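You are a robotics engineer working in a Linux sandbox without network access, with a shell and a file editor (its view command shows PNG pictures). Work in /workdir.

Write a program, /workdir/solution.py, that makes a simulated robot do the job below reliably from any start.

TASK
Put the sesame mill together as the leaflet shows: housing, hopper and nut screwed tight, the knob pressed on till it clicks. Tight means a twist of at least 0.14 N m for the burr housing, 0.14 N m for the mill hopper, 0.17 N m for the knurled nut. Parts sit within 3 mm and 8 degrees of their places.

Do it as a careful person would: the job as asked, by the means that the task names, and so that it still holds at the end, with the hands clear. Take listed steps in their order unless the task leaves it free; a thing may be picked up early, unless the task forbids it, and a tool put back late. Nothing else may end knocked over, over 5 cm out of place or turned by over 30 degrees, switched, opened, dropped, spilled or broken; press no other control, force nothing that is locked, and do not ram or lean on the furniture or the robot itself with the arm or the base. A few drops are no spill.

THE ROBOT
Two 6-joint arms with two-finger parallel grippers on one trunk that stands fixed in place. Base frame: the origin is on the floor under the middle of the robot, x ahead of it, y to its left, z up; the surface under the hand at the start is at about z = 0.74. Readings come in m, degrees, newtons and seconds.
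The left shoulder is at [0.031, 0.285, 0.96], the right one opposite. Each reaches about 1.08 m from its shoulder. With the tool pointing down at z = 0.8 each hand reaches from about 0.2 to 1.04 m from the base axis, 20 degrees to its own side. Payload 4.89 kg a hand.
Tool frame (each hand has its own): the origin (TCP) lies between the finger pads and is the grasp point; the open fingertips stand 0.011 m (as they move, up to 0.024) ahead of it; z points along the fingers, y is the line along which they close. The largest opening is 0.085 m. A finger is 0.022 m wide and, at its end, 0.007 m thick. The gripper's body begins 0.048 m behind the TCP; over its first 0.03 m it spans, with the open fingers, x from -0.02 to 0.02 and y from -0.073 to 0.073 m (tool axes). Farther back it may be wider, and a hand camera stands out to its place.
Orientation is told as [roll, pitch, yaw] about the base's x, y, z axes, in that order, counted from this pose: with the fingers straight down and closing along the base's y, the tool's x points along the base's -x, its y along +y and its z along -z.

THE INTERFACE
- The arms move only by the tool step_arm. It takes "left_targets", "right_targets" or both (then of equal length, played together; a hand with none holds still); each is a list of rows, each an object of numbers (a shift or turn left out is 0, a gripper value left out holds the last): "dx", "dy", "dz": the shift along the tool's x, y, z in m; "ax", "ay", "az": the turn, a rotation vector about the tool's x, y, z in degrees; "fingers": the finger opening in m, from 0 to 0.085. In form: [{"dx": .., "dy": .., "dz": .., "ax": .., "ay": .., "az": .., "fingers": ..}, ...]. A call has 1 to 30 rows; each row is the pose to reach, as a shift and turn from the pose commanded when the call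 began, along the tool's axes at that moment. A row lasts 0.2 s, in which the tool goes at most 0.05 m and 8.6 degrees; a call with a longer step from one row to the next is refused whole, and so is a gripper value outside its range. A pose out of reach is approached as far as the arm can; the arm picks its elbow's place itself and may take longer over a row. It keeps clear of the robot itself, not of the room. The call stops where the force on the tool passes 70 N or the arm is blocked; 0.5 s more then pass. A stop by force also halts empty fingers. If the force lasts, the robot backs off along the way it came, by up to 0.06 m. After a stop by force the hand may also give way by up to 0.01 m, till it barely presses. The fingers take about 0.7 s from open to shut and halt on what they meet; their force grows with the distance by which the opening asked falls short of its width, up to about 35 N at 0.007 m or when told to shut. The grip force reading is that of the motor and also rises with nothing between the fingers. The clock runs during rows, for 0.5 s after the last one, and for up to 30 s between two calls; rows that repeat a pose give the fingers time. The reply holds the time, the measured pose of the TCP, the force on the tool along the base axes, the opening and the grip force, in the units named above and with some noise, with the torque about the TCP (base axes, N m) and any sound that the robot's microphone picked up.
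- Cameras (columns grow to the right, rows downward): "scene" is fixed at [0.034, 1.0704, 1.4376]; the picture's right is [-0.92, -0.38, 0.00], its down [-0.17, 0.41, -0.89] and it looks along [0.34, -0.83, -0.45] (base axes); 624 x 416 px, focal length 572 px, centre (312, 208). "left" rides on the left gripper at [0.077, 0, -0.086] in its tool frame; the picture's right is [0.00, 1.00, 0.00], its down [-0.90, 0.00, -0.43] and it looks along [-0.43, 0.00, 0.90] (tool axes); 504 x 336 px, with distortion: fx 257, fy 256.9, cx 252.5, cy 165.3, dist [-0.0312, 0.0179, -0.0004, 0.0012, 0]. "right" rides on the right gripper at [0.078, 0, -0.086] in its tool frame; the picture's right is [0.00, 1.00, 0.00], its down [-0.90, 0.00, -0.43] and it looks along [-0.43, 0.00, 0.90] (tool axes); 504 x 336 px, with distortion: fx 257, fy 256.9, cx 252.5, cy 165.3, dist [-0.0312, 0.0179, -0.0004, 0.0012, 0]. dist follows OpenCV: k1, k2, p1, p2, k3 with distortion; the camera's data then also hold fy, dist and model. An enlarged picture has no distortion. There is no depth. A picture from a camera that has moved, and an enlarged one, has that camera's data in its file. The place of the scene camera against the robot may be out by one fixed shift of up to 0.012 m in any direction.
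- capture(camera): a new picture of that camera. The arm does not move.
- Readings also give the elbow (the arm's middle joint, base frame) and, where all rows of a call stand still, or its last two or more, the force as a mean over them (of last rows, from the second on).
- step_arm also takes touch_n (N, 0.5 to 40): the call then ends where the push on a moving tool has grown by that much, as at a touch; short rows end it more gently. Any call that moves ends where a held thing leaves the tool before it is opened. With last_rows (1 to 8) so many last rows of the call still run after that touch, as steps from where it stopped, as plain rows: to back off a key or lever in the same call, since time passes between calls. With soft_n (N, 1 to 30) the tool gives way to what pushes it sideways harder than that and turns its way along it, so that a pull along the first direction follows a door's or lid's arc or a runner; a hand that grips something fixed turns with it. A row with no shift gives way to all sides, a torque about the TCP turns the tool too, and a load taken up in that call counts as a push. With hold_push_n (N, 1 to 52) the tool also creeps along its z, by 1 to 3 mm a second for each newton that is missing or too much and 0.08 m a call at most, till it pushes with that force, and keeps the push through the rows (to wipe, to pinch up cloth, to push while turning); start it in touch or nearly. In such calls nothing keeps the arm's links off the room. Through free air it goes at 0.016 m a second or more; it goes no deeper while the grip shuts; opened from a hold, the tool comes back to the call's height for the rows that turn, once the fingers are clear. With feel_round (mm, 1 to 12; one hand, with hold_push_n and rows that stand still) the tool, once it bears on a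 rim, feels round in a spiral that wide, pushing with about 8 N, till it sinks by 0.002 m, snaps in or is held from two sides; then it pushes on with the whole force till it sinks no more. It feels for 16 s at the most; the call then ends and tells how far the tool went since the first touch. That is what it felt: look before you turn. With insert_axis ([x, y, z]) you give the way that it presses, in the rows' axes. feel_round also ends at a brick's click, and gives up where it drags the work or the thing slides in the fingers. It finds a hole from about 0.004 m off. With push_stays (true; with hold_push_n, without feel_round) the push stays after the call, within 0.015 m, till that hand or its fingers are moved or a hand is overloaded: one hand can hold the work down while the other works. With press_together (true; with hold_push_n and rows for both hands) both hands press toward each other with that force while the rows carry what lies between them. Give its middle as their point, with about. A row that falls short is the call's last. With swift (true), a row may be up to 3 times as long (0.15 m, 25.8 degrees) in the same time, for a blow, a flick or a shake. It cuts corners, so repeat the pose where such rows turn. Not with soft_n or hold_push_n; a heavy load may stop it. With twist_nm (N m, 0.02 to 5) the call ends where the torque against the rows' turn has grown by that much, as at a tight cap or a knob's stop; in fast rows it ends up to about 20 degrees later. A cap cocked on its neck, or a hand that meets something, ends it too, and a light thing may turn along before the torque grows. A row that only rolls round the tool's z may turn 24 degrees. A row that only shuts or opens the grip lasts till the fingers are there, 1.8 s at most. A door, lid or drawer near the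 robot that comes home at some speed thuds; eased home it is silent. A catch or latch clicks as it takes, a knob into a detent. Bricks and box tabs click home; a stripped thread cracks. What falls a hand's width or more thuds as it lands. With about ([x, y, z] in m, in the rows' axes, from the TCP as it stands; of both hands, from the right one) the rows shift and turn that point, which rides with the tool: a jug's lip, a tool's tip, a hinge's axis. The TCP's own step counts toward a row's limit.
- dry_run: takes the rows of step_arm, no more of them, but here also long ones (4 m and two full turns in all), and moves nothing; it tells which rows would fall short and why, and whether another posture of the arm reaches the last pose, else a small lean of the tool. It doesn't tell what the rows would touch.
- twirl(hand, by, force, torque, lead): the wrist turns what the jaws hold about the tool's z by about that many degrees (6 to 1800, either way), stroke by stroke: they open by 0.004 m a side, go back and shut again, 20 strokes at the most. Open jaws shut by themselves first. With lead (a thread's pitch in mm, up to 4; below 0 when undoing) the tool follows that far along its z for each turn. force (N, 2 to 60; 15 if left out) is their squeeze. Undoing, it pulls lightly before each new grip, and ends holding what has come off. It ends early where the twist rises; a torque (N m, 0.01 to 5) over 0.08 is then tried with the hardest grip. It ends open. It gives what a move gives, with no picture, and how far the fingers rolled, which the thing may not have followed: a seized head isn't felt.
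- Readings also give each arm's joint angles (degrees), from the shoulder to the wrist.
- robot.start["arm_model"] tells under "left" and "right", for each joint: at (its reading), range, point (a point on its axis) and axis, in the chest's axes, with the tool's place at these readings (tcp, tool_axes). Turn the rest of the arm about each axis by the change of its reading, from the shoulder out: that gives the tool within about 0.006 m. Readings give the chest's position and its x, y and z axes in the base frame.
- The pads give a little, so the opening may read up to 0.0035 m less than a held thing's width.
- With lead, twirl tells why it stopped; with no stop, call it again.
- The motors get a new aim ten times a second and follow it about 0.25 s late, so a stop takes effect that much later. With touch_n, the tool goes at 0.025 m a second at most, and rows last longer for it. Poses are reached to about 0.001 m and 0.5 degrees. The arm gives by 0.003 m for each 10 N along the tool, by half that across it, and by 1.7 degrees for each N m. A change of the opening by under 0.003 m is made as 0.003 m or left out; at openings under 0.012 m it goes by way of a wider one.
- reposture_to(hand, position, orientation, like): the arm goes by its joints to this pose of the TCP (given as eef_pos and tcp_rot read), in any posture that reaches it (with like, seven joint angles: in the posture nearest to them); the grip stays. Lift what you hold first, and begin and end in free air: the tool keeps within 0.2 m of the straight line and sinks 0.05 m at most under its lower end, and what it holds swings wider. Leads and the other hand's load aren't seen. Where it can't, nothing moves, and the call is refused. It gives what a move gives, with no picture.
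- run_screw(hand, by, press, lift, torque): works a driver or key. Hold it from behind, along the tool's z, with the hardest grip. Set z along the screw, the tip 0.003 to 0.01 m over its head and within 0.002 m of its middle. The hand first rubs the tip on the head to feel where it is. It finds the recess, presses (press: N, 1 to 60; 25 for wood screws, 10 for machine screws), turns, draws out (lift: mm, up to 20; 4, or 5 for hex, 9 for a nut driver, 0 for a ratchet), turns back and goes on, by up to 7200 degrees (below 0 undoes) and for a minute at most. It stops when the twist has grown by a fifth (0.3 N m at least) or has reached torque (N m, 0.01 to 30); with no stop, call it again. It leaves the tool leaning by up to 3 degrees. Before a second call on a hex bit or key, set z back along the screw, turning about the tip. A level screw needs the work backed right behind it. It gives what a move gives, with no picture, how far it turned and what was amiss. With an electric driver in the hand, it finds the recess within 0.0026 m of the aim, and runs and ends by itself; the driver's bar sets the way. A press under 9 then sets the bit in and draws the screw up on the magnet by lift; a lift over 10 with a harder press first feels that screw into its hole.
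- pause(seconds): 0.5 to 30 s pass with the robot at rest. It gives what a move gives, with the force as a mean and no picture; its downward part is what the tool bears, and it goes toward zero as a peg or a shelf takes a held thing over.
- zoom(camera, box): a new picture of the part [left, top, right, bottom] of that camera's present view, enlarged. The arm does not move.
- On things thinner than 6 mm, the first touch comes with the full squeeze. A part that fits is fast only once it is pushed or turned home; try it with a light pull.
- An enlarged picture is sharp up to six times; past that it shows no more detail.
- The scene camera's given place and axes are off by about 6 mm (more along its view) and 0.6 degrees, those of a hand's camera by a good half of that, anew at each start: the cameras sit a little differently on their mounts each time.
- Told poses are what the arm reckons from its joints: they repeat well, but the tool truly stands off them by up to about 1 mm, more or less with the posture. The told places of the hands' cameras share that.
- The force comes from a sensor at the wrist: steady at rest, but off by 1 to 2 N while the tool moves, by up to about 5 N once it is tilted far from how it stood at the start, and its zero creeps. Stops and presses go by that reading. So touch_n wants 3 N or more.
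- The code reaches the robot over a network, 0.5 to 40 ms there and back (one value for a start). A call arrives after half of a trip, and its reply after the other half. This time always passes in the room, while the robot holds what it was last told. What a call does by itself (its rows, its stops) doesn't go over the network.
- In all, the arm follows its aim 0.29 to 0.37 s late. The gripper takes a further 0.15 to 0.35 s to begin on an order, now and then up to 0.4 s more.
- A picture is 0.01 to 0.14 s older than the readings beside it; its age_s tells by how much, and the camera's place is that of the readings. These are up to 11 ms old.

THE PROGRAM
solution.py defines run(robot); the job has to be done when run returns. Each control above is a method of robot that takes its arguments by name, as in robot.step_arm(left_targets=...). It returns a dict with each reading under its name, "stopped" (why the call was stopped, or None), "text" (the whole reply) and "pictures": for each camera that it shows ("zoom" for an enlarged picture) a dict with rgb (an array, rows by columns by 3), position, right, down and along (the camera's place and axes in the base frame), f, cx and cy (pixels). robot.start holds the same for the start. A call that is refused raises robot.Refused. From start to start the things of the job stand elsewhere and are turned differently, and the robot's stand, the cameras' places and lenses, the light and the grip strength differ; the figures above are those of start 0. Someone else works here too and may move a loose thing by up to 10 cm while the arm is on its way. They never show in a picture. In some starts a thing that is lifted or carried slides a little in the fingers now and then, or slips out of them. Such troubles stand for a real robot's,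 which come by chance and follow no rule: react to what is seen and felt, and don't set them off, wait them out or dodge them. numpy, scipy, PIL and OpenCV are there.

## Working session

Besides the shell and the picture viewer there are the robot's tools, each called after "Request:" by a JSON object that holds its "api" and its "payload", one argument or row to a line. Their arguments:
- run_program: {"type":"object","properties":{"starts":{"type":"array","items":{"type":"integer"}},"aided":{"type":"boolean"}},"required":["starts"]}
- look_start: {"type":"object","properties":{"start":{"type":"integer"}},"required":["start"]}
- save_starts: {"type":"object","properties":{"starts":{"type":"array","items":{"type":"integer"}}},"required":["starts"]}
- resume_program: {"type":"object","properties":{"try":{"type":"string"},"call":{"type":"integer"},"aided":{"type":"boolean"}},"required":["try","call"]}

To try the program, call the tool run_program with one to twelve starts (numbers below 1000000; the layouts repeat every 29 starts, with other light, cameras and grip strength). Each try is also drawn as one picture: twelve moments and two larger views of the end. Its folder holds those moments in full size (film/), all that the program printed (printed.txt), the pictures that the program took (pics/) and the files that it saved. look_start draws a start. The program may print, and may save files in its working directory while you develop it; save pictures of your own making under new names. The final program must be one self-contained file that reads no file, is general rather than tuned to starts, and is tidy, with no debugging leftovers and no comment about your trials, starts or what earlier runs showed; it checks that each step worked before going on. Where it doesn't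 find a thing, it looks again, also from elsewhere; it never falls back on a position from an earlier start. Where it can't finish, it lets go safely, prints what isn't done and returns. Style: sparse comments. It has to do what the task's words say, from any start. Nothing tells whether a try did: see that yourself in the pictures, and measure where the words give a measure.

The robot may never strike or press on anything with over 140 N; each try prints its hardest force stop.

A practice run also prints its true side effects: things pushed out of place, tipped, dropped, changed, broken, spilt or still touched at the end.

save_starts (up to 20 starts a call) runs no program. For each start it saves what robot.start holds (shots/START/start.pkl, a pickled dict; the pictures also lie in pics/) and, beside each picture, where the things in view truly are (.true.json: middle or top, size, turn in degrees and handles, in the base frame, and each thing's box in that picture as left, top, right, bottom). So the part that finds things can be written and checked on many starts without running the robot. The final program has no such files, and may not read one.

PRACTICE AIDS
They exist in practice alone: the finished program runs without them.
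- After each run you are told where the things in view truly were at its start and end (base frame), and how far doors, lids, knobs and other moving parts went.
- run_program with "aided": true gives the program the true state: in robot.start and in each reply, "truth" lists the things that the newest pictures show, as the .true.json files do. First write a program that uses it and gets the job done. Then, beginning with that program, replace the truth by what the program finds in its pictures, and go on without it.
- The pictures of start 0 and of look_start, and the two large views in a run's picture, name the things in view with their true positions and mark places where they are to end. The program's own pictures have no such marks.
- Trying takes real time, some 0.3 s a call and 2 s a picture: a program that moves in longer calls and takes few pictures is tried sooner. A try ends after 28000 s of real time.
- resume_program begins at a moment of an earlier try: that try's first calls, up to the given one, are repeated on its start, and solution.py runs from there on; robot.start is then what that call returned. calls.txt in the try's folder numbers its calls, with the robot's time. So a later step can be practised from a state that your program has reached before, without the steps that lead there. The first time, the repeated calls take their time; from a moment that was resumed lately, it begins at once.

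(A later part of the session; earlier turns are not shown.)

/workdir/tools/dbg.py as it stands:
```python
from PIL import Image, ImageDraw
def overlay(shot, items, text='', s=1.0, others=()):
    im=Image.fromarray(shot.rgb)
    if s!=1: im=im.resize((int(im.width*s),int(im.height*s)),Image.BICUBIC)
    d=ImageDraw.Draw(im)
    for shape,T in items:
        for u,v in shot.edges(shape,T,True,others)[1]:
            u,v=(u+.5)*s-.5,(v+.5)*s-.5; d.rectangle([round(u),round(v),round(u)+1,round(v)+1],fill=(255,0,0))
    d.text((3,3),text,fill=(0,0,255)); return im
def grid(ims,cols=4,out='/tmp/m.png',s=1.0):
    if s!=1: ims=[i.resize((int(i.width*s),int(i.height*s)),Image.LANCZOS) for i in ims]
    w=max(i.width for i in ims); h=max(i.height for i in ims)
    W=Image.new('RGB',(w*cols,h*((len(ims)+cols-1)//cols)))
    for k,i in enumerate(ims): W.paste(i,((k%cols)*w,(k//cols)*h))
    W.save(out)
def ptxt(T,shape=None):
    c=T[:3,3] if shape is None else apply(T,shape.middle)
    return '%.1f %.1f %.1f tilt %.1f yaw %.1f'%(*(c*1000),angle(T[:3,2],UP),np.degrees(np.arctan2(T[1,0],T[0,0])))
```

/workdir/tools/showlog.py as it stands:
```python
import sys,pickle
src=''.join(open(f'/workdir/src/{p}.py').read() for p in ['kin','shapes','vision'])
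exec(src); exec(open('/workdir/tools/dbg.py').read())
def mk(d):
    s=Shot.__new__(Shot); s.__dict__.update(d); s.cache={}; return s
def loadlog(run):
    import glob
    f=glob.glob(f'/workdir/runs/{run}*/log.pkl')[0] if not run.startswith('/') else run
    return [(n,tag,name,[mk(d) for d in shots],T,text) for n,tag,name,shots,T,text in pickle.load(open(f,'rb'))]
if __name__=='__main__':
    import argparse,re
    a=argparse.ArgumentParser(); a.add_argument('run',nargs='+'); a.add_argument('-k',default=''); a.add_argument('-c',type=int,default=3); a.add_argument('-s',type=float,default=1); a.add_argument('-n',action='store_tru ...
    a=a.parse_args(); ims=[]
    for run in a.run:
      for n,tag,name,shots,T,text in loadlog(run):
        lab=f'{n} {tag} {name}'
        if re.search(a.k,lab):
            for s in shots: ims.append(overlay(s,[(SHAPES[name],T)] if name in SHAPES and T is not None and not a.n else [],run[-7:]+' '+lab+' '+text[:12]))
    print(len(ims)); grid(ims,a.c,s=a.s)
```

```bash
cd /workdir; python tools/showlog.py 013 014 027 -k "held|check" -c 5 -s 0.68; grep -h -E "held|check" runs/013_start18/printed.txt runs/014_start18/printed.txt runs/027_start18/printed.txt | cut -c1-190
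```

```text
32
[50] held housing (681.1 -76.9 803.9 t0.4>-131 y-15.1) match 0.66 (0.5 -0.3 -24.8 t0.1>136 y-15.0) -> (0.4 -0.3 -24.8 t0.2>130 y-15.1)
[84] check housing (624.4 -78.3 778.7 t0.4>-119 y154.4) match 0.72 up 0.5
[100] held shaft (682.4 -76.9 825.4 t0.3>-142 y29.8) match 0.50 (0.9 0.2 -95.9 t0.5>-158 y29.9) -> (0.9 -0.1 -96.2 t0.5>-168 y29.7)
[108] check shaft (624.6 -78.8 779.4 t0.1>-9 y29.7) match 0.54 up 0.1
[124] held cone (682.0 -78.8 903.4 t2.3>-7 y-30.1) match 0.43 (-0.4 0.2 -39.5 t0.4>-0 y-30.1) -> (0.1 0.1 -41.2 t2.8>-8 y-30.1)
[132] check cone (624.5 -78.8 793.0 t0.1>74 y-32.9) match 0.45 up -0.2
[149] held ring (629.4 -136.7 902.9 t0.7>147 y-9.9) match 0.59 (-0.9 0.5 -39.9 t0.3>45 y75.2) -> (0.2 -0.1 -40.6 t0.7>-131 y75.6)
[157] check ring (624.7 -78.5 792.6 t0.4>-137 y-9.8) match 0.67 up 0.2
[175] held sleeve (682.9 -79.7 900.5 t0.6>-100 y0.1) match 0.62 (0.4 -0.8 -49.7 t0.3>109 y-0.1) -> (1.5 -0.1 -50.8 t0.4>-130 y-0.1)
[183] check sleeve (624.4 -78.9 818.0 t0.3>10 y-0.1) match 0.67 up -1.2
[199] held hopper (681.3 -79.1 905.2 t0.4>51 y0.0) match 0.69 (-0.3 -0.1 -49.4 t0.2>26 y-0.1) -> (-0.4 -0.2 -49.6 t0.6>41 y-0.1)
[233] check hopper (625.0 -78.1 801.2 t0.2>-39 y155.6) match 0.69 up 1.0
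[251] held lid (681.8 -77.5 903.3 t0.4>53 y-0.1) match 0.79 (-0.4 -0.0 -28.3 t0.2>-90 y-0.3) -> (-0.1 0.0 -28.4 t0.2>9 y-0.3)
[259] check lid (625.8 -78.2 843.9 t0.4>56 y-0.4) match 0.86 up 0.8
[278] held crank (622.9 -136.0 904.5 t0.5>58 y86.2) match 0.59 (0.0 0.1 -27.2 t0.1>135 y-180.0) -> (0.6 0.1 -27.4 t0.3>157 y179.1)
[286] check crank (625.7 -78.3 865.3 t0.1>-52 y94.4) match 0.15 up 1.1
[304] held nut (622.0 -20.0 903.4 t1.7>-88 y94.3) match 0.66 (0.1 -0.1 -27.0 t0.2>153 y0.2) -> (1.5 0.0 -28.3 t1.6>173 y0.2)
[312] snapshot nut_held
[614] check nut (625.0 -77.7 876.6 t0.2>67 y-3.4) match 0.66 up -0.0
[627] held knob (675.5 -206.9 754.8 t0.5>-95 y-120.1) match 0.71 (9.6 -0.1 -35.7 t54.1>-180 y-179.7) -> (9.9 0.1 -35.5 t54.5>-180 y-179.6)
[647] held knob (676.5 -10.5 909.2 t0.6>19 y150.1) match 0.35 (0.2 0.2 -36.3 t0.4>-72 y150.4) -> (-0.9 -0.3 -36.7 t0.8>-2 y150.4)
[659] held knob (621.3 -10.7 801.4 t0.9>108 y150.1) match 0.34 (-0.9 -0.3 -36.7 t0.8>-2 y150.4) -> (-1.5 0.1 -37.2 t1.0>17 y150.4)
[662] check knob (621.2 -10.8 800.9 t0.9>101 y150.1) match 0.03 up -0.5
[278] held crank (627.4 -19.7 905.1 t0.6>-110 y86.4) match 0.62 (-0.2 0.1 -27.3 t0.1>-135 y-0.1) -> (0.3 0.1 -27.9 t0.4>161 y-0.9)
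[286] check crank (625.2 -77.6 868.8 t0.0>95 y90.5) match 0.27 up 4.7
[304] held nut (624.3 -19.1 902.8 t1.2>-113 y90.6) match 0.67 (-0.1 0.3 -26.5 t0.1>-45 y0.3) -> (1.1 0.0 -26.9 t1.6>159 y0.3)
[310] snapshot nut_held
[318] check nut (624.5 -76.8 876.8 t0.0>-163 y38.3) match 0.24 up 0.1
[335] held knob (676.5 -206.2 756.3 t1.0>-176 y-120.4) match 0.77 (9.3 0.7 -35.8 t53.9>180 y-179.9) -> (9.8 -0.3 -34.0 t54.4>179 y179.6)
[355] held knob (682.5 -9.7 911.8 t0.7>150 y-0.0) match 0.76 (-0.0 0.6 -36.4 t0.1>0 y-0.2) -> (0.2 -0.1 -36.0 t0.9>150 y-0.2)
[367] held knob (623.9 -8.7 851.0 t0.6>-143 y0.0) match 0.12 (0.2 -0.1 -36.0 t0.9>150 y-0.2) -> (0.1 0.3 -35.9 t0.8>154 y-0.2)
[370] check knob (624.0 -9.3 863.5 t0.6>-140 y-0.0) match 0.46 up 12.5
[35] held cone (606.6 292.0 771.8 t2.0>1 y-22.5) match 0.46 (-0.1 0.2 -38.8 t0.0>4 y-29.9) -> (0.3 -0.4 -41.2 t2.0>-7 y-29.7)
[58] held nut (571.4 -326.3 772.8 t2.3>-166 y-0.0) match 0.60 (0.1 0.4 -27.5 t0.3>180 y-0.2) -> (1.1 -0.4 -27.8 t2.5>-168 y-0.2)
```

View /tmp/m.png

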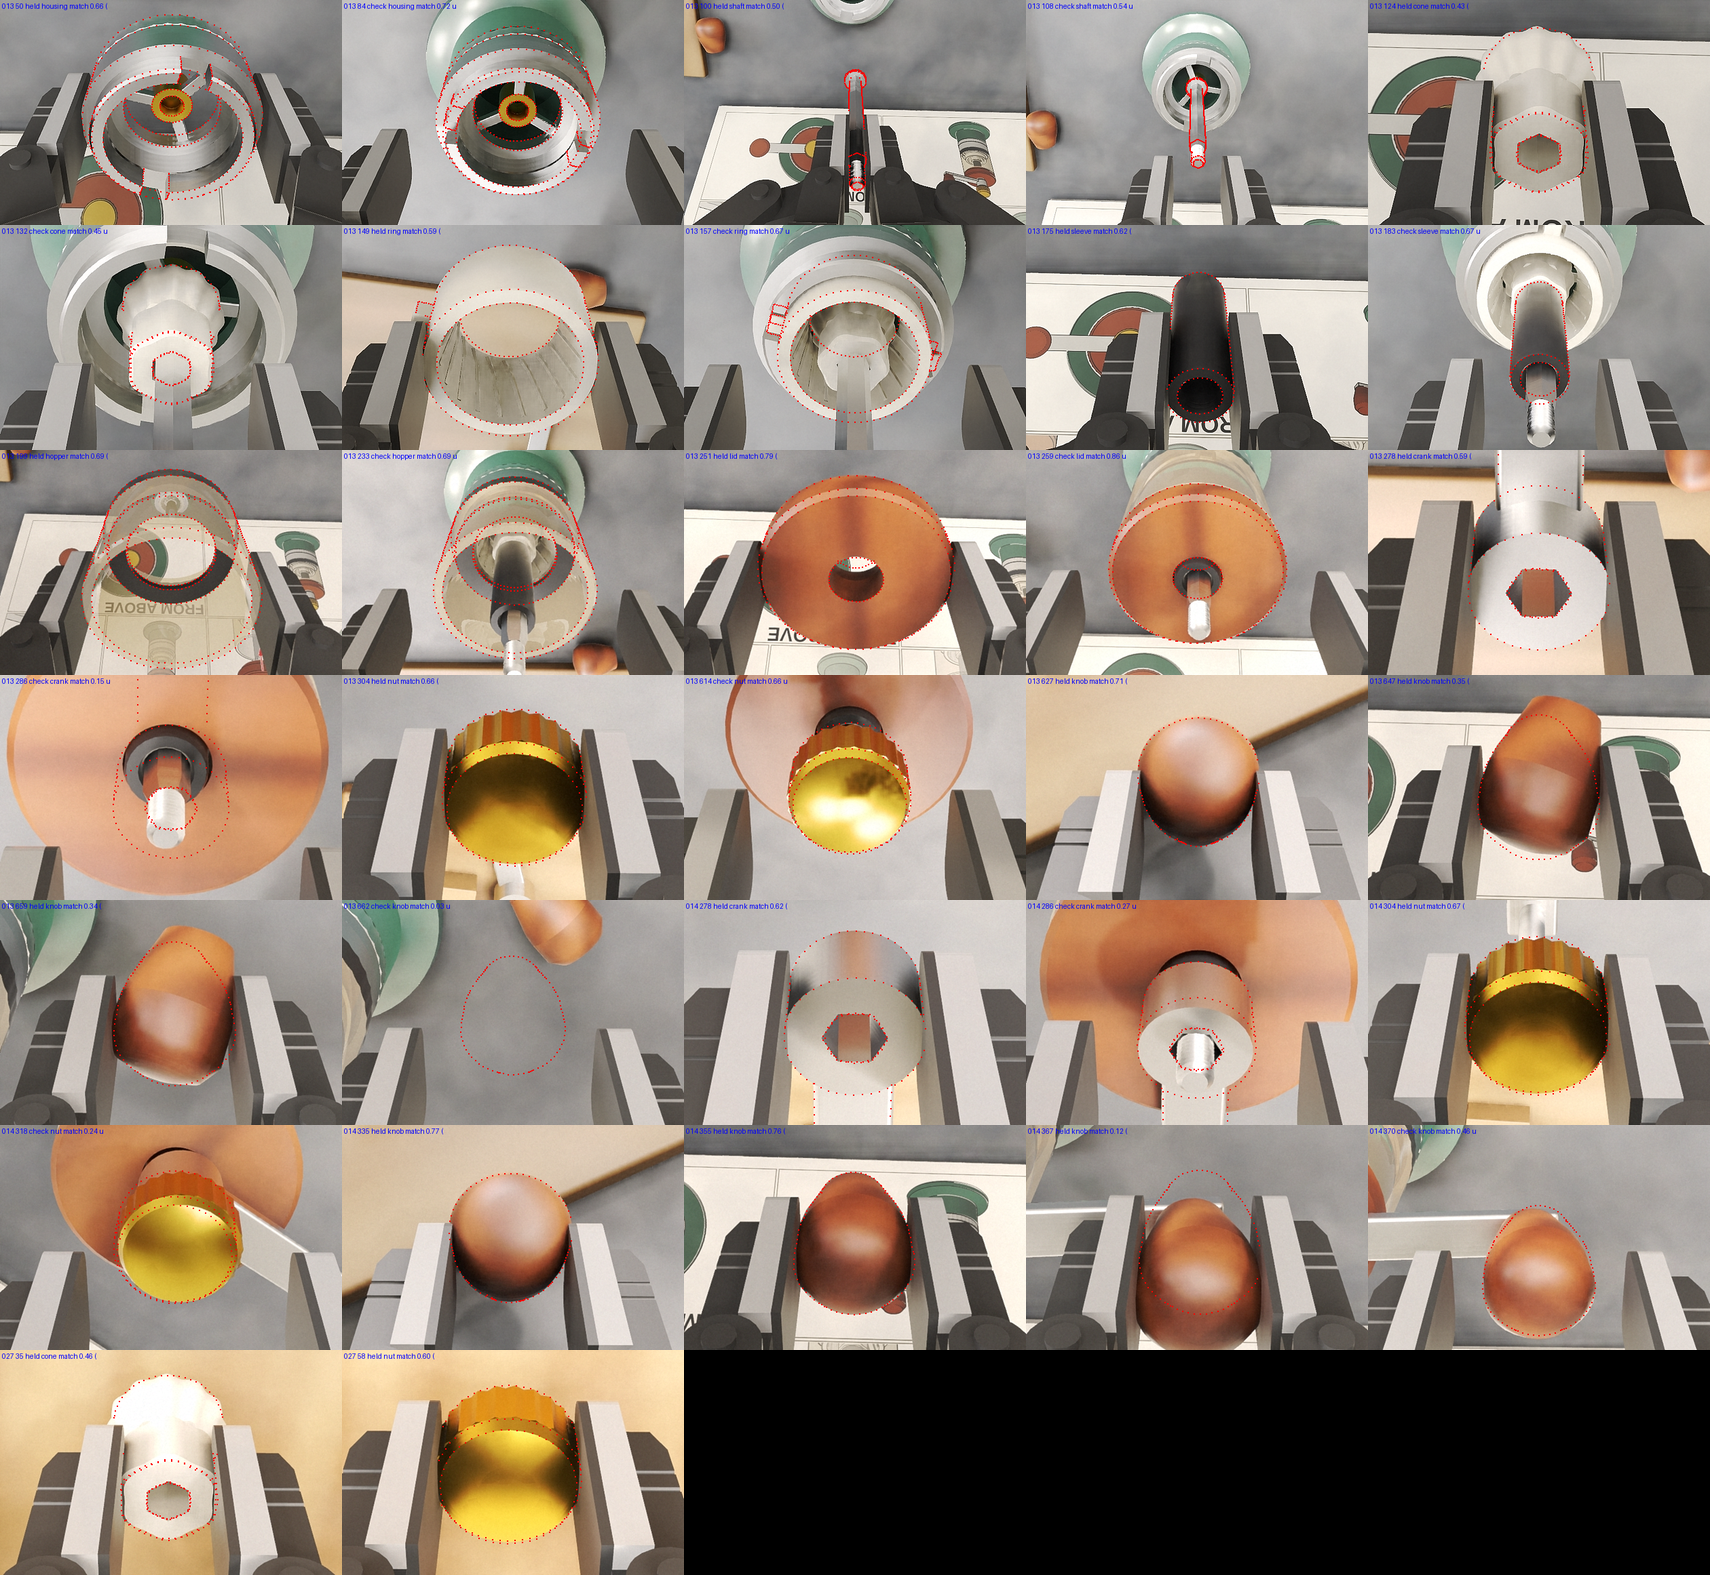

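```bash
cd /workdir && ls -la . src tools exp && wc -l src/*.py
```

```text
.:
total 20732
drwxr-xr-x  9 agent agent     4096 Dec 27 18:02 .
drwxr-xr-x 22 root  root      4096 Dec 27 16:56 ..
drwxr-xr-x  2 agent agent     4096 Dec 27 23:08 exp
-rw-r--r--  1 agent agent 21094530 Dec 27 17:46 geo18.pkl
drwxr-xr-x  2 agent agent     4096 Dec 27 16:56 pics
drwxr-xr-x 40 agent agent     4096 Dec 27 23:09 runs
drwxr-xr-x 33 agent agent     4096 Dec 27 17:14 shots
-rw-r--r--  1 agent agent    81976 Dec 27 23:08 solution.py
drwxr-xr-x  2 agent agent     4096 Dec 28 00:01 src
drwxr-xr-x  3 agent agent     4096 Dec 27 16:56 start0
drwxr-xr-x  2 agent agent     4096 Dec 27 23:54 tools

exp:
total 64
drwxr-xr-x 2 agent agent 4096 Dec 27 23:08 .
drwxr-xr-x 9 agent agent 4096 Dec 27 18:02 ..
-rw-r--r-- 1 agent agent  295 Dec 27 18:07 common.py
-rw-r--r-- 1 agent agent 1683 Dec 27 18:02 e1.py
-rw-r--r-- 1 agent agent 1415 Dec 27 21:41 e10.py
-rw-r--r-- 1 agent agent 2545 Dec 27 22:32 e11.py
-rw-r--r-- 1 agent agent 1684 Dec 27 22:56 e12.py
-rw-r--r-- 1 agent agent 2825 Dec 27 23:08 e13.py
-rw-r--r-- 1 agent agent 1217 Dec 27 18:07 e2.py
-rw-r--r-- 1 agent agent  763 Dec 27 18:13 e3.py
-rw-r--r-- 1 agent agent 2283 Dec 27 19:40 e4.py
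-rw-r--r-- 1 agent agent 2466 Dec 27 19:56 e5.py
-rw-r--r-- 1 agent agent 1866 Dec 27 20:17 e6.py
-rw-r--r-- 1 agent agent 3879 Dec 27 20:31 e7.py
-rw-r--r-- 1 agent agent 1979 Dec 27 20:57 e8.py
-rw-r--r-- 1 agent agent 2018 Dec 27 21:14 e9.py

src:
total 84
drwxr-xr-x 2 agent agent  4096 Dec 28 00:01 .
drwxr-xr-x 9 agent agent  4096 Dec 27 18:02 ..
-rw-r--r-- 1 agent agent  3457 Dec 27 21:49 dev.py
-rw-r--r-- 1 agent agent  1337 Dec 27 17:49 devmove.py
-rw-r--r-- 1 agent agent  4815 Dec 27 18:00 hand.py
-rw-r--r-- 1 agent agent 16371 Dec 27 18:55 job.py
-rw-r--r-- 1 agent agent  4388 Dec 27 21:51 kin.py
-rw-r--r-- 1 agent agent  9940 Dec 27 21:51 scene.py
-rw-r--r-- 1 agent agent  7393 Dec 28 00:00 shapes.py
-rw-r--r-- 1 agent agent  4913 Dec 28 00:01 survey.py
-rw-r--r-- 1 agent agent  7962 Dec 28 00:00 vision.py

tools:
total 44
drwxr-xr-x 2 agent agent 4096 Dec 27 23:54 .
drwxr-xr-x 9 agent agent 4096 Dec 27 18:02 ..
-rw-r--r-- 1 agent agent 2304 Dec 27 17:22 base.py
-rw-r--r-- 1 agent agent 1333 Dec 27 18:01 build.py
-rw-r--r-- 1 agent agent  997 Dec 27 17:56 dbg.py
-rw-r--r-- 1 agent agent 4673 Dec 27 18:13 mock.py
-rw-r--r-- 1 agent agent  952 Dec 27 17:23 mont.py
-rw-r--r-- 1 agent agent 1106 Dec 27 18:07 showlog.py
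-rw-r--r-- 1 agent agent 1015 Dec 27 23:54 sv.py
-rw-r--r-- 1 agent agent  203 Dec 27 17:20 truth.py
   88 src/dev.py
   28 src/devmove.py
  102 src/hand.py
  307 src/job.py
  118 src/kin.py
  205 src/scene.py
  133 src/shapes.py
   87 src/survey.py
  153 src/vision.py
 1221 total
```

```bash
cd /workdir && cat src/kin.py src/shapes.py
```

```text
import numpy as np
import cv2
from scipy.optimize import least_squares
from scipy.spatial.transform import Rotation

MM = 0.001
UP = np.array([0.0, 0.0, 1.0])
DOWN = np.diag([-1.0, 1.0, -1.0])


def unit(v):
    return v / np.maximum(np.linalg.norm(v, axis=-1, keepdims=True), 1e-12)


def spin(axis, degrees):
    return Rotation.from_rotvec(np.asarray(axis, float) * degrees, degrees=True).as_matrix()


def pose(position=(0, 0, 0), axes=np.eye(3)):
    T = np.eye(4)
    T[:3, :3], T[:3, 3] = axes, position
    return T


def inv(T):
    return pose(-T[:3, :3].T @ T[:3, 3], T[:3, :3].T)


def apply(T, points):
    return points @ T[:3, :3].T + T[:3, 3]


def shifted(T, by):
    return pose(T[:3, 3] + by, T[:3, :3])


def wrap(degrees, period=360.0):
    return (degrees + period / 2) % period - period / 2


def angle(a, b):
    return np.degrees(np.arccos(np.clip(unit(a) @ unit(b), -1, 1)))


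def turn_of(R):
    return Rotation.from_matrix(R).as_rotvec(degrees=True)


def between(A, B, share):
    return pose(A[:3, 3] + share * (B[:3, 3] - A[:3, 3]), A[:3, :3] @ spin(turn_of(A[:3, :3].T @ B[:3, :3]), share))


class Linkage:
    """Closed-form kinematics of one arm, elbow up, worked out for the left and mirrored for the right."""

    def __init__(self, model, chest):
        p = np.array(model['point']) + chest
        self.mirror = np.diag([1.0, np.sign(p[0, 1] - chest[1]), 1.0, 1.0])
        self.base = self.mirror[:3, :3] @ p[0]
        self.limits = np.array(model['range'])[[0, 1, 3, 4, 5, 6]]
        self.upper, self.fore, self.side, self.neck, self.tool = 0.425, 0.392, 0.134, 0.1, 0.242

    def solve(self, T):
        """Joint angles and the places of elbow and wrist joints; None if out of reach."""
        T = self.mirror @ T @ self.mirror
        d = T[:3, 2]
        third = T[:3, 3] - self.tool * d
        v = third - self.base
        span = np.hypot(v[0], v[1])
        if span < self.side + 0.02:
            return None
        q1 = -np.arctan2(v[1], v[0]) - np.arcsin(self.side / span)
        ahead, across = np.array([np.cos(q1), -np.sin(q1), 0]), np.array([np.sin(q1), np.cos(q1), 0])
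        w = unit(np.cross(d, across))
        second = third - self.neck * w
        first = second + self.side * across
        r, z = (first - self.base) @ ahead, first[2] - self.base[2]
        bend = (r * r + z * z - self.upper ** 2 - self.fore ** 2) / (2 * self.upper * self.fore)
        if abs(bend) > 1:
            return None
        q3 = np.arccos(bend)
        q2 = np.arctan2(r, z) - np.arctan2(self.fore * np.sin(q3), self.upper + self.fore * bend)
        q4 = q2 + q3 + np.arctan2(w[2], w @ ahead)
        q5 = np.arccos(-d @ across)
        q6 = np.arctan2(np.cross(w, T[:3, 0]) @ d, -w @ T[:3, 0])
        elbow = self.base + self.upper * (np.sin(q2) * ahead + np.cos(q2) * UP)
        return np.degrees([q1, q2, q3, q4, q5, q6]), np.array([elbow, first, second, third]) @ self.mirror[:3, :3]

    def slack(self, T):
        """Degrees to the nearest joint limit or singular posture."""
        found = self.solve(T)
        if found is None:
            return -90.0
        q = found[0]
        return min((q - self.limits[:, 0]).min(), (self.limits[:, 1] - q).min(), q[2] - 12, q[4] - 14, 166 - q[4])

    def raised(self, T, height):
        """The pose lifted to that height, or as near to it as the arm reaches."""
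        lifted = (shifted(T, UP * lift) for lift in np.arange(height - T[2, 3], 1e-4, -0.01))
        return next((P for P in lifted if self.slack(P) > 4), T)

    def polar(self, T):
        q = self.solve(T)[0]
        p = (self.mirror @ T)[:3, 3] - self.base
        return np.array([q[0], (spin(UP, q[0]) @ p)[0], p[2], q[3] - q[1] - q[2], q[4], q[5]])

    def from_polar(self, u):
        R = spin([0, 1, 0], -u[3]) @ spin([1, 0, 0], u[4] - 90) @ spin(UP, u[5]) @ DOWN
        swing = spin(UP, -u[0])
        p = self.base + swing @ [u[1], self.tool * R[1, 2] - self.side, u[2]]
        return self.mirror @ pose(p, swing @ R) @ self.mirror

    def arc(self, A, B):
        """A way from A to B that swings round the shoulder and unwinds the wrist."""
        a, b = self.polar(A), self.polar(B)
        size = abs(b - a)
        n = int(max(np.linalg.norm(B[:3, 3] - A[:3, 3]) / 0.03, (size[0] + size[3:].sum()) / 10, 0)) + 1
        return [self.from_polar(a + (b - a) * k / n) for k in range(1, n)] + [B]


def outline(corners, closed=True, gap=1.0):
    """Points and tangents along a polyline."""
    corners = np.array(corners, float)
    ends = np.roll(corners, -1, 0)
    pieces = []
    for a, b in list(zip(corners, ends))[:None if closed else -1]:
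        n = int(np.linalg.norm(b - a) / gap + 0.5) or 1
        pieces.append(np.c_[a + np.outer((np.arange(n) + 0.5) / n, b - a), np.tile(unit(b - a), (n, 1))])
    return np.vstack(pieces)


def loop(r, z, x=0.0, wave=0.0, lobes=0):
    a = np.linspace(0, 2 * np.pi, int(np.clip(4 * r + 12, 6 * lobes, 72)), endpoint=False)
    r = r + wave * np.cos(lobes * a)
    points = np.c_[x + r * np.cos(a), r * np.sin(a), z + 0 * a]
    return np.c_[points, unit(np.roll(points, -1, 0) - np.roll(points, 1, 0))]


def hexagon(flats, z):
    a = np.radians(np.arange(30, 390, 60))
    return outline(np.c_[np.c_[np.cos(a), np.sin(a)] * flats / np.sqrt(3), z + 0 * a], gap=0.7)


def both_ends(edges):
    return np.vstack([edges, edges * [-1, -1, 1, -1, -1, 1]])


class Shape:
    """A turned part in mm: its half section (r, z) counter-clockwise, the circles that show, and its key edges."""

    def __init__(self, section, rims, keys=(), period=0, opaque=None, rounded=np.inf):
        self.section = np.array(section) * MM
        self.radius, self.height = self.section.max(0)
        self.middle = UP * self.height / 2
        self.reach = np.hypot(self.radius, self.height / 2)
        self.period = period
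        scale = [MM] * 3 + [1] * 3
        self.rims = np.vstack([loop(r, z) for r, z in rims]) * scale
        self.keys = np.vstack([np.empty((0, 6)), *keys]) * scale
        filled = np.zeros((600, 300), np.uint8)
        for polygon in opaque or [section]:
            cv2.fillPoly(filled, [np.int32(np.round(np.array(polygon) * 5)) + [0, 10]], 1)
        self.filled = cv2.erode(filled, np.ones((5, 5), np.uint8)) > 0
        flanks = outline(self.section, gap=1.5 * MM)
        self.flanks = flanks[flanks[:, 3] > 0.2]
        self.skin = np.array([spin(UP, 137.5 * k) @ [r, 0, z] for k, (r, z, _, _) in enumerate(flanks) if r > 0.25 * self.radius])
        self.bends = np.vstack([np.empty((0, 10))] + [
            np.c_[loop(*here) * scale, np.tile(np.r_[np.subtract(here, before), np.subtract(after, here)], (len(loop(*here)), 1))]
            for before, here, after in zip(section, section[1:], section[2:]) if here[1] >= rounded and after[1] > here[1]])

    def hides(self, points, eye):
        rays = unit(eye - points)
        nearest = ((self.middle - points) * rays).sum(1, keepdims=True)
        start = np.maximum(nearest - self.reach, 0)
        t = start + np.maximum(nearest + self.reach - start, 0) * np.linspace(0, 1, 40)
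        x, y, z = (points[:, None, k] + t * rays[:, None, k] for k in range(3))
        rows = np.clip(z * 5000 + 10.5, 0, 599).astype(int)
        return self.filled[rows, np.minimum(np.hypot(x, y) * 5000 + 0.5, 299).astype(int)].any(1)

    def edges(self, eye, keyed):
        """Points and tangents of the edges seen from eye, all in the part's frame."""
        r, z, dr, dz = self.flanks.T
        c = (r + dr / dz * (eye[2] - z)) / max(np.hypot(*eye[:2]), 1e-6)
        r, z, dr, dz, c = np.tile(np.array([r, z, dr, dz, c])[:, abs(c) < 0.97], 2)
        a = np.arctan2(eye[1], eye[0]) + np.arccos(c) * np.repeat([1, -1], len(c) // 2)
        sides = np.c_[r * np.cos(a), r * np.sin(a), z, dr * np.cos(a), dr * np.sin(a), dz]
        ray = eye - self.bends[:, :3]
        out = (ray[:, :2] * unit(self.bends[:, :2])).sum(1, keepdims=True)
        grazed = (out * self.bends[:, 7::2] - ray[:, 2:] * self.bends[:, 6::2]).prod(1) < 0
        found = np.vstack([self.rims, sides, self.bends[grazed, :6]] + [self.keys] * keyed)
        return found[~self.hides(found[:, :3], eye)]


PIN = 68 * MM
SHAPES = {
    'cup': Shape(
        [(0, 0), (43, 2), (43, 8), (30.5, 14), (29, 38), (25.3, 38), (25.3, 45.2), (24.4, 46), (21, 46), (21, 8), (0, 8)],
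        [(43, 2), (43, 8), (30.5, 14), (29, 38), (25.3, 45.2), (24.4, 46), (20.98, 46)]),
    'housing': Shape(
        [(25.7, 0), (29.2, 0), (28.8, 22), (25.3, 22), (25.3, 29.2), (24.4, 30), (21, 30), (21, 14.2), (16.5, 14.2),
         (16.5, 8), (25.7, 8)],
        [(29.2, 0), (29, 8), (28.8, 22), (25.3, 29.2), (24.4, 30), (21, 30), (16.5, 14.2), (16.5, 8), (7, 12.2), (4.2, 12.2)],
        [both_ends(outline([(20.5, s * 4.5, z), (24.2, s * 4.5, z)], False, 0.5)) for s in (-1, 1) for z in (22, 30)]
        + [both_ends(outline([(x, s * 4.5, 22), (x, s * 4.5, 29)], False)) for s in (-1, 1) for x in (20.5, 24.9)], 180),
    'shaft': Shape(
        [(0, 0), (2, 0), (3, 1), (3, 11), (7, 11), (7, 13.7), (3.8, 13.7), (3.8, 93.5), (2.9, 96.5), (2.9, 106), (2, 107.5),
         (0, 107.5)],
        [(2, 0), (7, 11), (7, 13.7), (2, 107.5), (2.9, 106)], [hexagon(7, 93.5)], 60),
    'tip': Shape(
        [(0, 88), (3.5, 88), (3.5, 93.5), (2.9, 96.5), (2.9, 106), (2, 107.5), (0, 107.5)], [(2, 107.5), (2.9, 106)], [hexagon(7, 93.5)], 60),
    'cone': Shape(
        [(4, 0), (11.7, 0), (11.7, 4), (8.9, 12), (8.9, 26), (4, 26)],
        [(11.6, 0), (8.9, 26), (4.05, 26)], [hexagon(7.7, 26), loop(8.9, 26, wave=-0.4, lobes=6)], 60),
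    'ring': Shape(
        [(13.5, 0), (20.4, 0), (20.4, 24), (17, 24)], [(20.4, 0), (20.3, 24), (16.95, 24), (13.5, 0)],
        [both_ends(outline([(20.3, -3, z), (24.3, -3, z), (24.3, 3, z), (20.3, 3, z)], False, 0.6)) for z in (9, 15)], 180),
    'sleeve': Shape(
        [(4.4, 0), (7.5, 0), (7.5, 45), (4.4, 45)], [(7.4, 0), (7.3, 45), (4.9, 45), (4.9, 0)]),
    'hopper': Shape(
        [(25.7, 0), (29.2, 0), (29, 49.4), (28.2, 50), (25.7, 50)],
        [(29.2, 0), (29.2, 7), (29, 49.5), (25.7, 50), (25.7, 19.2), (25.7, 16.4), (18, 19.2), (18, 16.4)],
        opaque=[[(25.7, 0), (29.2, 0), (29.2, 7), (25.7, 7)], [(18, 16.4), (25.7, 16.4), (25.7, 19.2), (18, 19.2)]]),
    'lid': Shape(
        [(8, 0), (24, 0), (25.2, 1.2), (25.2, 7), (29, 7), (29, 15.4), (27.5, 17), (8, 17)],
        [(24, 0), (29, 7), (29, 15.4), (27.5, 17), (8, 17), (8, 0)]),
    'crank': Shape(
        [(4, 0), (9.5, 0), (9.5, 12.3), (4, 12.3)], [(9.5, 0), (9.5, 12.3), (4.05, 12.3)],
        [hexagon(7.7, 12.3), loop(2.6, 17.5, 68),
         outline([(11, -5.75, 3.5), (73.3, -5.75, 3.5), (73.3, 5.75, 3.5), (11, 5.75, 3.5)], False, 1.5)], 360),
    'nut': Shape(
        [(3, 0), (9, 0), (9, 2), (12, 2), (12, 13), (11, 14.8), (0, 16), (0, 13), (3, 13)],
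        [(12, 2), (11.9, 13), (11, 14.8), (9, 0), (3.5, 0)]),
    'knob': Shape(
        [(3.2, 0), (7.8, 0), (11.1, 12), (11.8, 16), (12, 24), (9, 28.3), (5, 29.5), (0, 30), (0, 15), (3.2, 15)],
        [(7.8, 0), (4, 0)], rounded=5),
}


def tip(opening):
    """How far the fingertips stand ahead of the TCP."""
    return np.interp(opening, [0, 0.012, 0.024, 0.04, 0.058, 0.07, 0.085], [24, 24.2, 23.7, 22.3, 19.3, 15.9, 10.7]) * MM


def finger_boxes(opening):
    """Low and high corners of pads and knuckles in the tool's frame."""
    y, z = opening / 2, tip(opening)
    boxes = np.array([[(-0.011, y, z - 0.038), (0.011, y + 0.007, z)],
                      [(-0.008, y, z - 0.038), (0.008, y + 0.014, z - 0.009)],
                      [(-0.019, y + 0.001, -0.06), (0.019, y + 0.018, z - 0.038)],
                      [(-0.014, y, -0.08), (0.014, 0.058 + 0.35 * y, z - 0.046)]])
    return np.vstack([boxes, np.sort(boxes * [1, -1, 1], 1)])
```

```bash
cd /workdir && cat src/vision.py
```

```text
class Shot:
    """A picture with the pose of its camera, and of the tool whose fingers may be in the way."""

    def __init__(self, picture, camera, tool, opening):
        self.f, self.centre = picture['f'], np.array([picture['cx'], picture['cy']])
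        self.rgb = picture['rgb']
        if np.any(picture.get('dist', 0)):
            matrix = np.array([[self.f, 0, picture['cx']], [0, picture['fy'], picture['cy']], [0, 0, 1]])
            self.rgb = cv2.undistort(self.rgb, matrix, np.array(picture['dist'], float))
        self.camera, self.tool, self.opening = camera, tool, opening
        self.size = np.array(self.rgb.shape[1::-1])
        self.cache = {}

    @property
    def eye(self):
        return self.camera[:3, 3]

    def project(self, points):
        q = (points - self.eye) @ self.camera[:3, :3]
        return self.centre + self.f * q[..., :2] / np.maximum(q[..., 2:], 0.01)

    def on_level(self, pixels, z):
        rays = np.insert((pixels - self.centre) / self.f, 2, 1, -1) @ self.camera[:3, :3].T
        return self.eye + rays * (z - self.eye[2]) / np.minimum(rays[..., 2:], -1e-3)

    def scale(self, point):
        return self.f / np.linalg.norm(point - self.eye)

    def behind_fingers(self, points):
        eye = apply(inv(self.tool), self.eye)
        rays = apply(inv(self.tool), points) - eye + 1e-9
        t = (finger_boxes(self.opening)[:, :, None] - eye) / rays
        enter = t.min(1).max(-1)
        return ((enter < t.max(1).min(-1)) & (enter < 0.995)).any(0)

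    def shows(self, points):
        pixels = self.project(points)
        return ((pixels > 3) & (pixels < self.size - 4)).all(-1) & ~self.behind_fingers(points)

    def smooth(self, blur):
        if blur not in self.cache:
            self.cache[blur] = cv2.GaussianBlur(self.rgb.astype(np.float32), (0, 0), blur)
        return self.cache[blur]

    def grain(self, blur):
        """Edge direction as a doubled angle; its length nears 1 on clear edges."""
        if ('grain', blur) not in self.cache:
            gx, gy = (cv2.Sobel(self.smooth(blur), -1, *order, scale=0.125) for order in ((1, 0), (0, 1)))
            xx, yy, xy = (gx * gx).sum(2), (gy * gy).sum(2), (gx * gy).sum(2)
            self.cache['grain', blur] = np.dstack([xx - yy, 2 * xy]) / (xx + yy + (5 / blur) ** 2)[..., None]
        return self.cache['grain', blur]

    def edges(self, shape, T, keyed=False, others=()):
        """The visible edge points of a part at pose T, their pixels and their normals in the picture."""
        local = shape.edges(apply(inv(T), self.eye), keyed)
        points, tangents = apply(T, local[:, :3]), local[:, 3:] @ T[:3, :3].T
        seen = self.shows(points)
        for other, at in others:
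            seen &= ~other.hides(apply(inv(at), points), apply(inv(at), self.eye))
        return self.traced(points[seen], tangents[seen])

    def traced(self, points, tangents):
        pixels = self.project(points)
        return points, pixels, unit(self.project(points + tangents * 1e-4) - pixels)[:, ::-1] * [1, -1]

    def agreement(self, pixels, normals, blur):
        """Per point, how well the picture shows an edge with this normal, from -1 to 1."""
        doubled = np.stack([normals[..., 0] ** 2 - normals[..., 1] ** 2, 2 * normals[..., 0] * normals[..., 1]], -1)
        return (sample(self.grain(blur), pixels) * doubled).sum(-1)

    def edge_offsets(self, pixels, normals, spread):
        """Distance along each normal to the likeliest edge, and how clear that edge is."""
        pitch = max(0.6, spread / 4)
        steps = np.arange(-11, 12) * pitch
        colours = sample(self.smooth(1 if spread < 5 else 2), pixels[:, None] + steps[:, None] * normals[:, None])
        slope = np.linalg.norm(colours[:, 2:] - colours[:, :-2], axis=2)
        before, here, after = slope[:, :-2], slope[:, 1:-1], slope[:, 2:]
        merit = np.sqrt(here) * np.exp(-0.5 * (steps[2:-2] / spread) ** 2) * ((here >= before) & (here > after))
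        best = np.arange(len(pixels)), merit.argmax(1)
        a, b, c = before[best], here[best], after[best]
        offsets = steps[2:-2][best[1]] + pitch * np.clip(0.5 * (a - c) / np.minimum(a - 2 * b + c, -1e-6), -0.5, 0.5)
        return offsets, (merit[best] > 0) * b * b / (b * b + 60 * pitch ** 2)


def sample(image, pixels):
    if pixels.size == 0:
        return np.zeros(pixels.shape[:-1] + image.shape[2:])
    grid = np.float32(pixels.reshape(len(pixels), -1, 2))
    return cv2.remap(image, grid, None, cv2.INTER_LINEAR).reshape(pixels.shape[:-1] + image.shape[2:])


def match(shape, T, shots, keyed=False, others=(), blur=1):
    values = np.concatenate([s.agreement(*s.edges(shape, T, keyed, others)[1:], blur) for s in shots])
    return values.sum() / (len(values) + 10)


def fit(shape, start, shots, slack, keyed=False, others=(), spreads=(2, 1.2, 0.7, 0.4, 0.3, 0.25), frame=np.eye(3), pivot=None):
    """Pull a part's pose onto the edges in the pictures; slack is the expected error along and about frame, in mm and degrees."""
    weight = np.diag(1 / (np.array(slack) * np.repeat([MM, np.pi / 180], 3)) ** 2)
    pivot = shape.middle if pivot is None else pivot
    T, moved = start, np.zeros(6)
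    for spread in spreads:
        centre = apply(T, pivot)
        rows, gaps, trust = [], [], []
        for shot in shots:
            points, pixels, normals = shot.edges(shape, T, keyed, others)
            scale = shot.scale(centre)
            offsets, clear = shot.edge_offsets(pixels, normals, max(spread * MM * scale, 1.2))
            push = np.stack([((shot.project(points + 1e-4 * axis) - pixels) * normals).sum(1) for axis in frame.T], 1) * 1e4
            rows.append(np.c_[push, np.cross((points - centre) @ frame, push)] / scale)
            gaps.append(offsets / scale)
            trust.append(clear)
        rows, gaps, trust = np.vstack(rows), np.concatenate(gaps), np.concatenate(trust)
        step, noise = np.zeros(6), spread * MM
        for _ in range(4):
            w = trust / (1 + ((gaps - rows @ step) / (0.6 * noise)) ** 2) / noise ** 2
            step = np.linalg.solve(rows.T * w @ rows + weight, rows.T * w @ gaps - weight @ moved)
        moved += step
        R = spin(frame @ step[3:], 180 / np.pi) @ T[:3, :3]
        T = pose(centre + frame @ step[:3] - R @ pivot, R)
    return T


def slide(shape, T, shots, radius, step=0.8 * MM, keyed=False, others=()):
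    """Try a pose at all level shifts within radius; returns the best match and the pose there."""
    ticks = np.arange(-int(radius / step), int(radius / step) + 1) * step
    shifts = np.stack(np.meshgrid(ticks, ticks, [0]), -1).reshape(-1, 1, 3)
    values, count = np.zeros(len(shifts)), 10
    for shot in shots:
        points, _, normals = shot.edges(shape, T, keyed, others)
        every = len(points) // 100 + 1
        blur = max(round(0.6 * step * shot.scale(T[:3, 3])), 1)
        values += shot.agreement(shot.project(points[::every] + shifts), normals[::every], blur).sum(1)
        count += len(points[::every])
    return values.max() / count, shifted(T, shifts[values.argmax(), 0])


def find_key(shape, T, shots, others=()):
    """Turn a part about its axis to where its slots, lugs, hexagon or arm show best."""
    turns = np.arange(-shape.period / 2, shape.period / 2, 1.5)
    values = np.zeros(len(turns))
    for k, turn in enumerate(turns):
        at = T @ pose(axes=spin(UP, turn))
        points, tangents = apply(at, shape.keys[:, :3]), shape.keys[:, 3:] @ at[:3, :3].T
        for shot in shots:
            seen = shot.shows(points)
            for other, place in [(shape, at), *others]:
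                seen &= ~other.hides(apply(inv(place), points), apply(inv(place), shot.eye))
            values[k] += shot.agreement(*shot.traced(points[seen], tangents[seen])[1:], 1).sum()
    values = sum(np.roll(values, k) * w for k, w in zip(range(-2, 3), (1, 2, 3, 2, 1)))
    return T @ pose(axes=spin(UP, turns[values.argmax()]))
```

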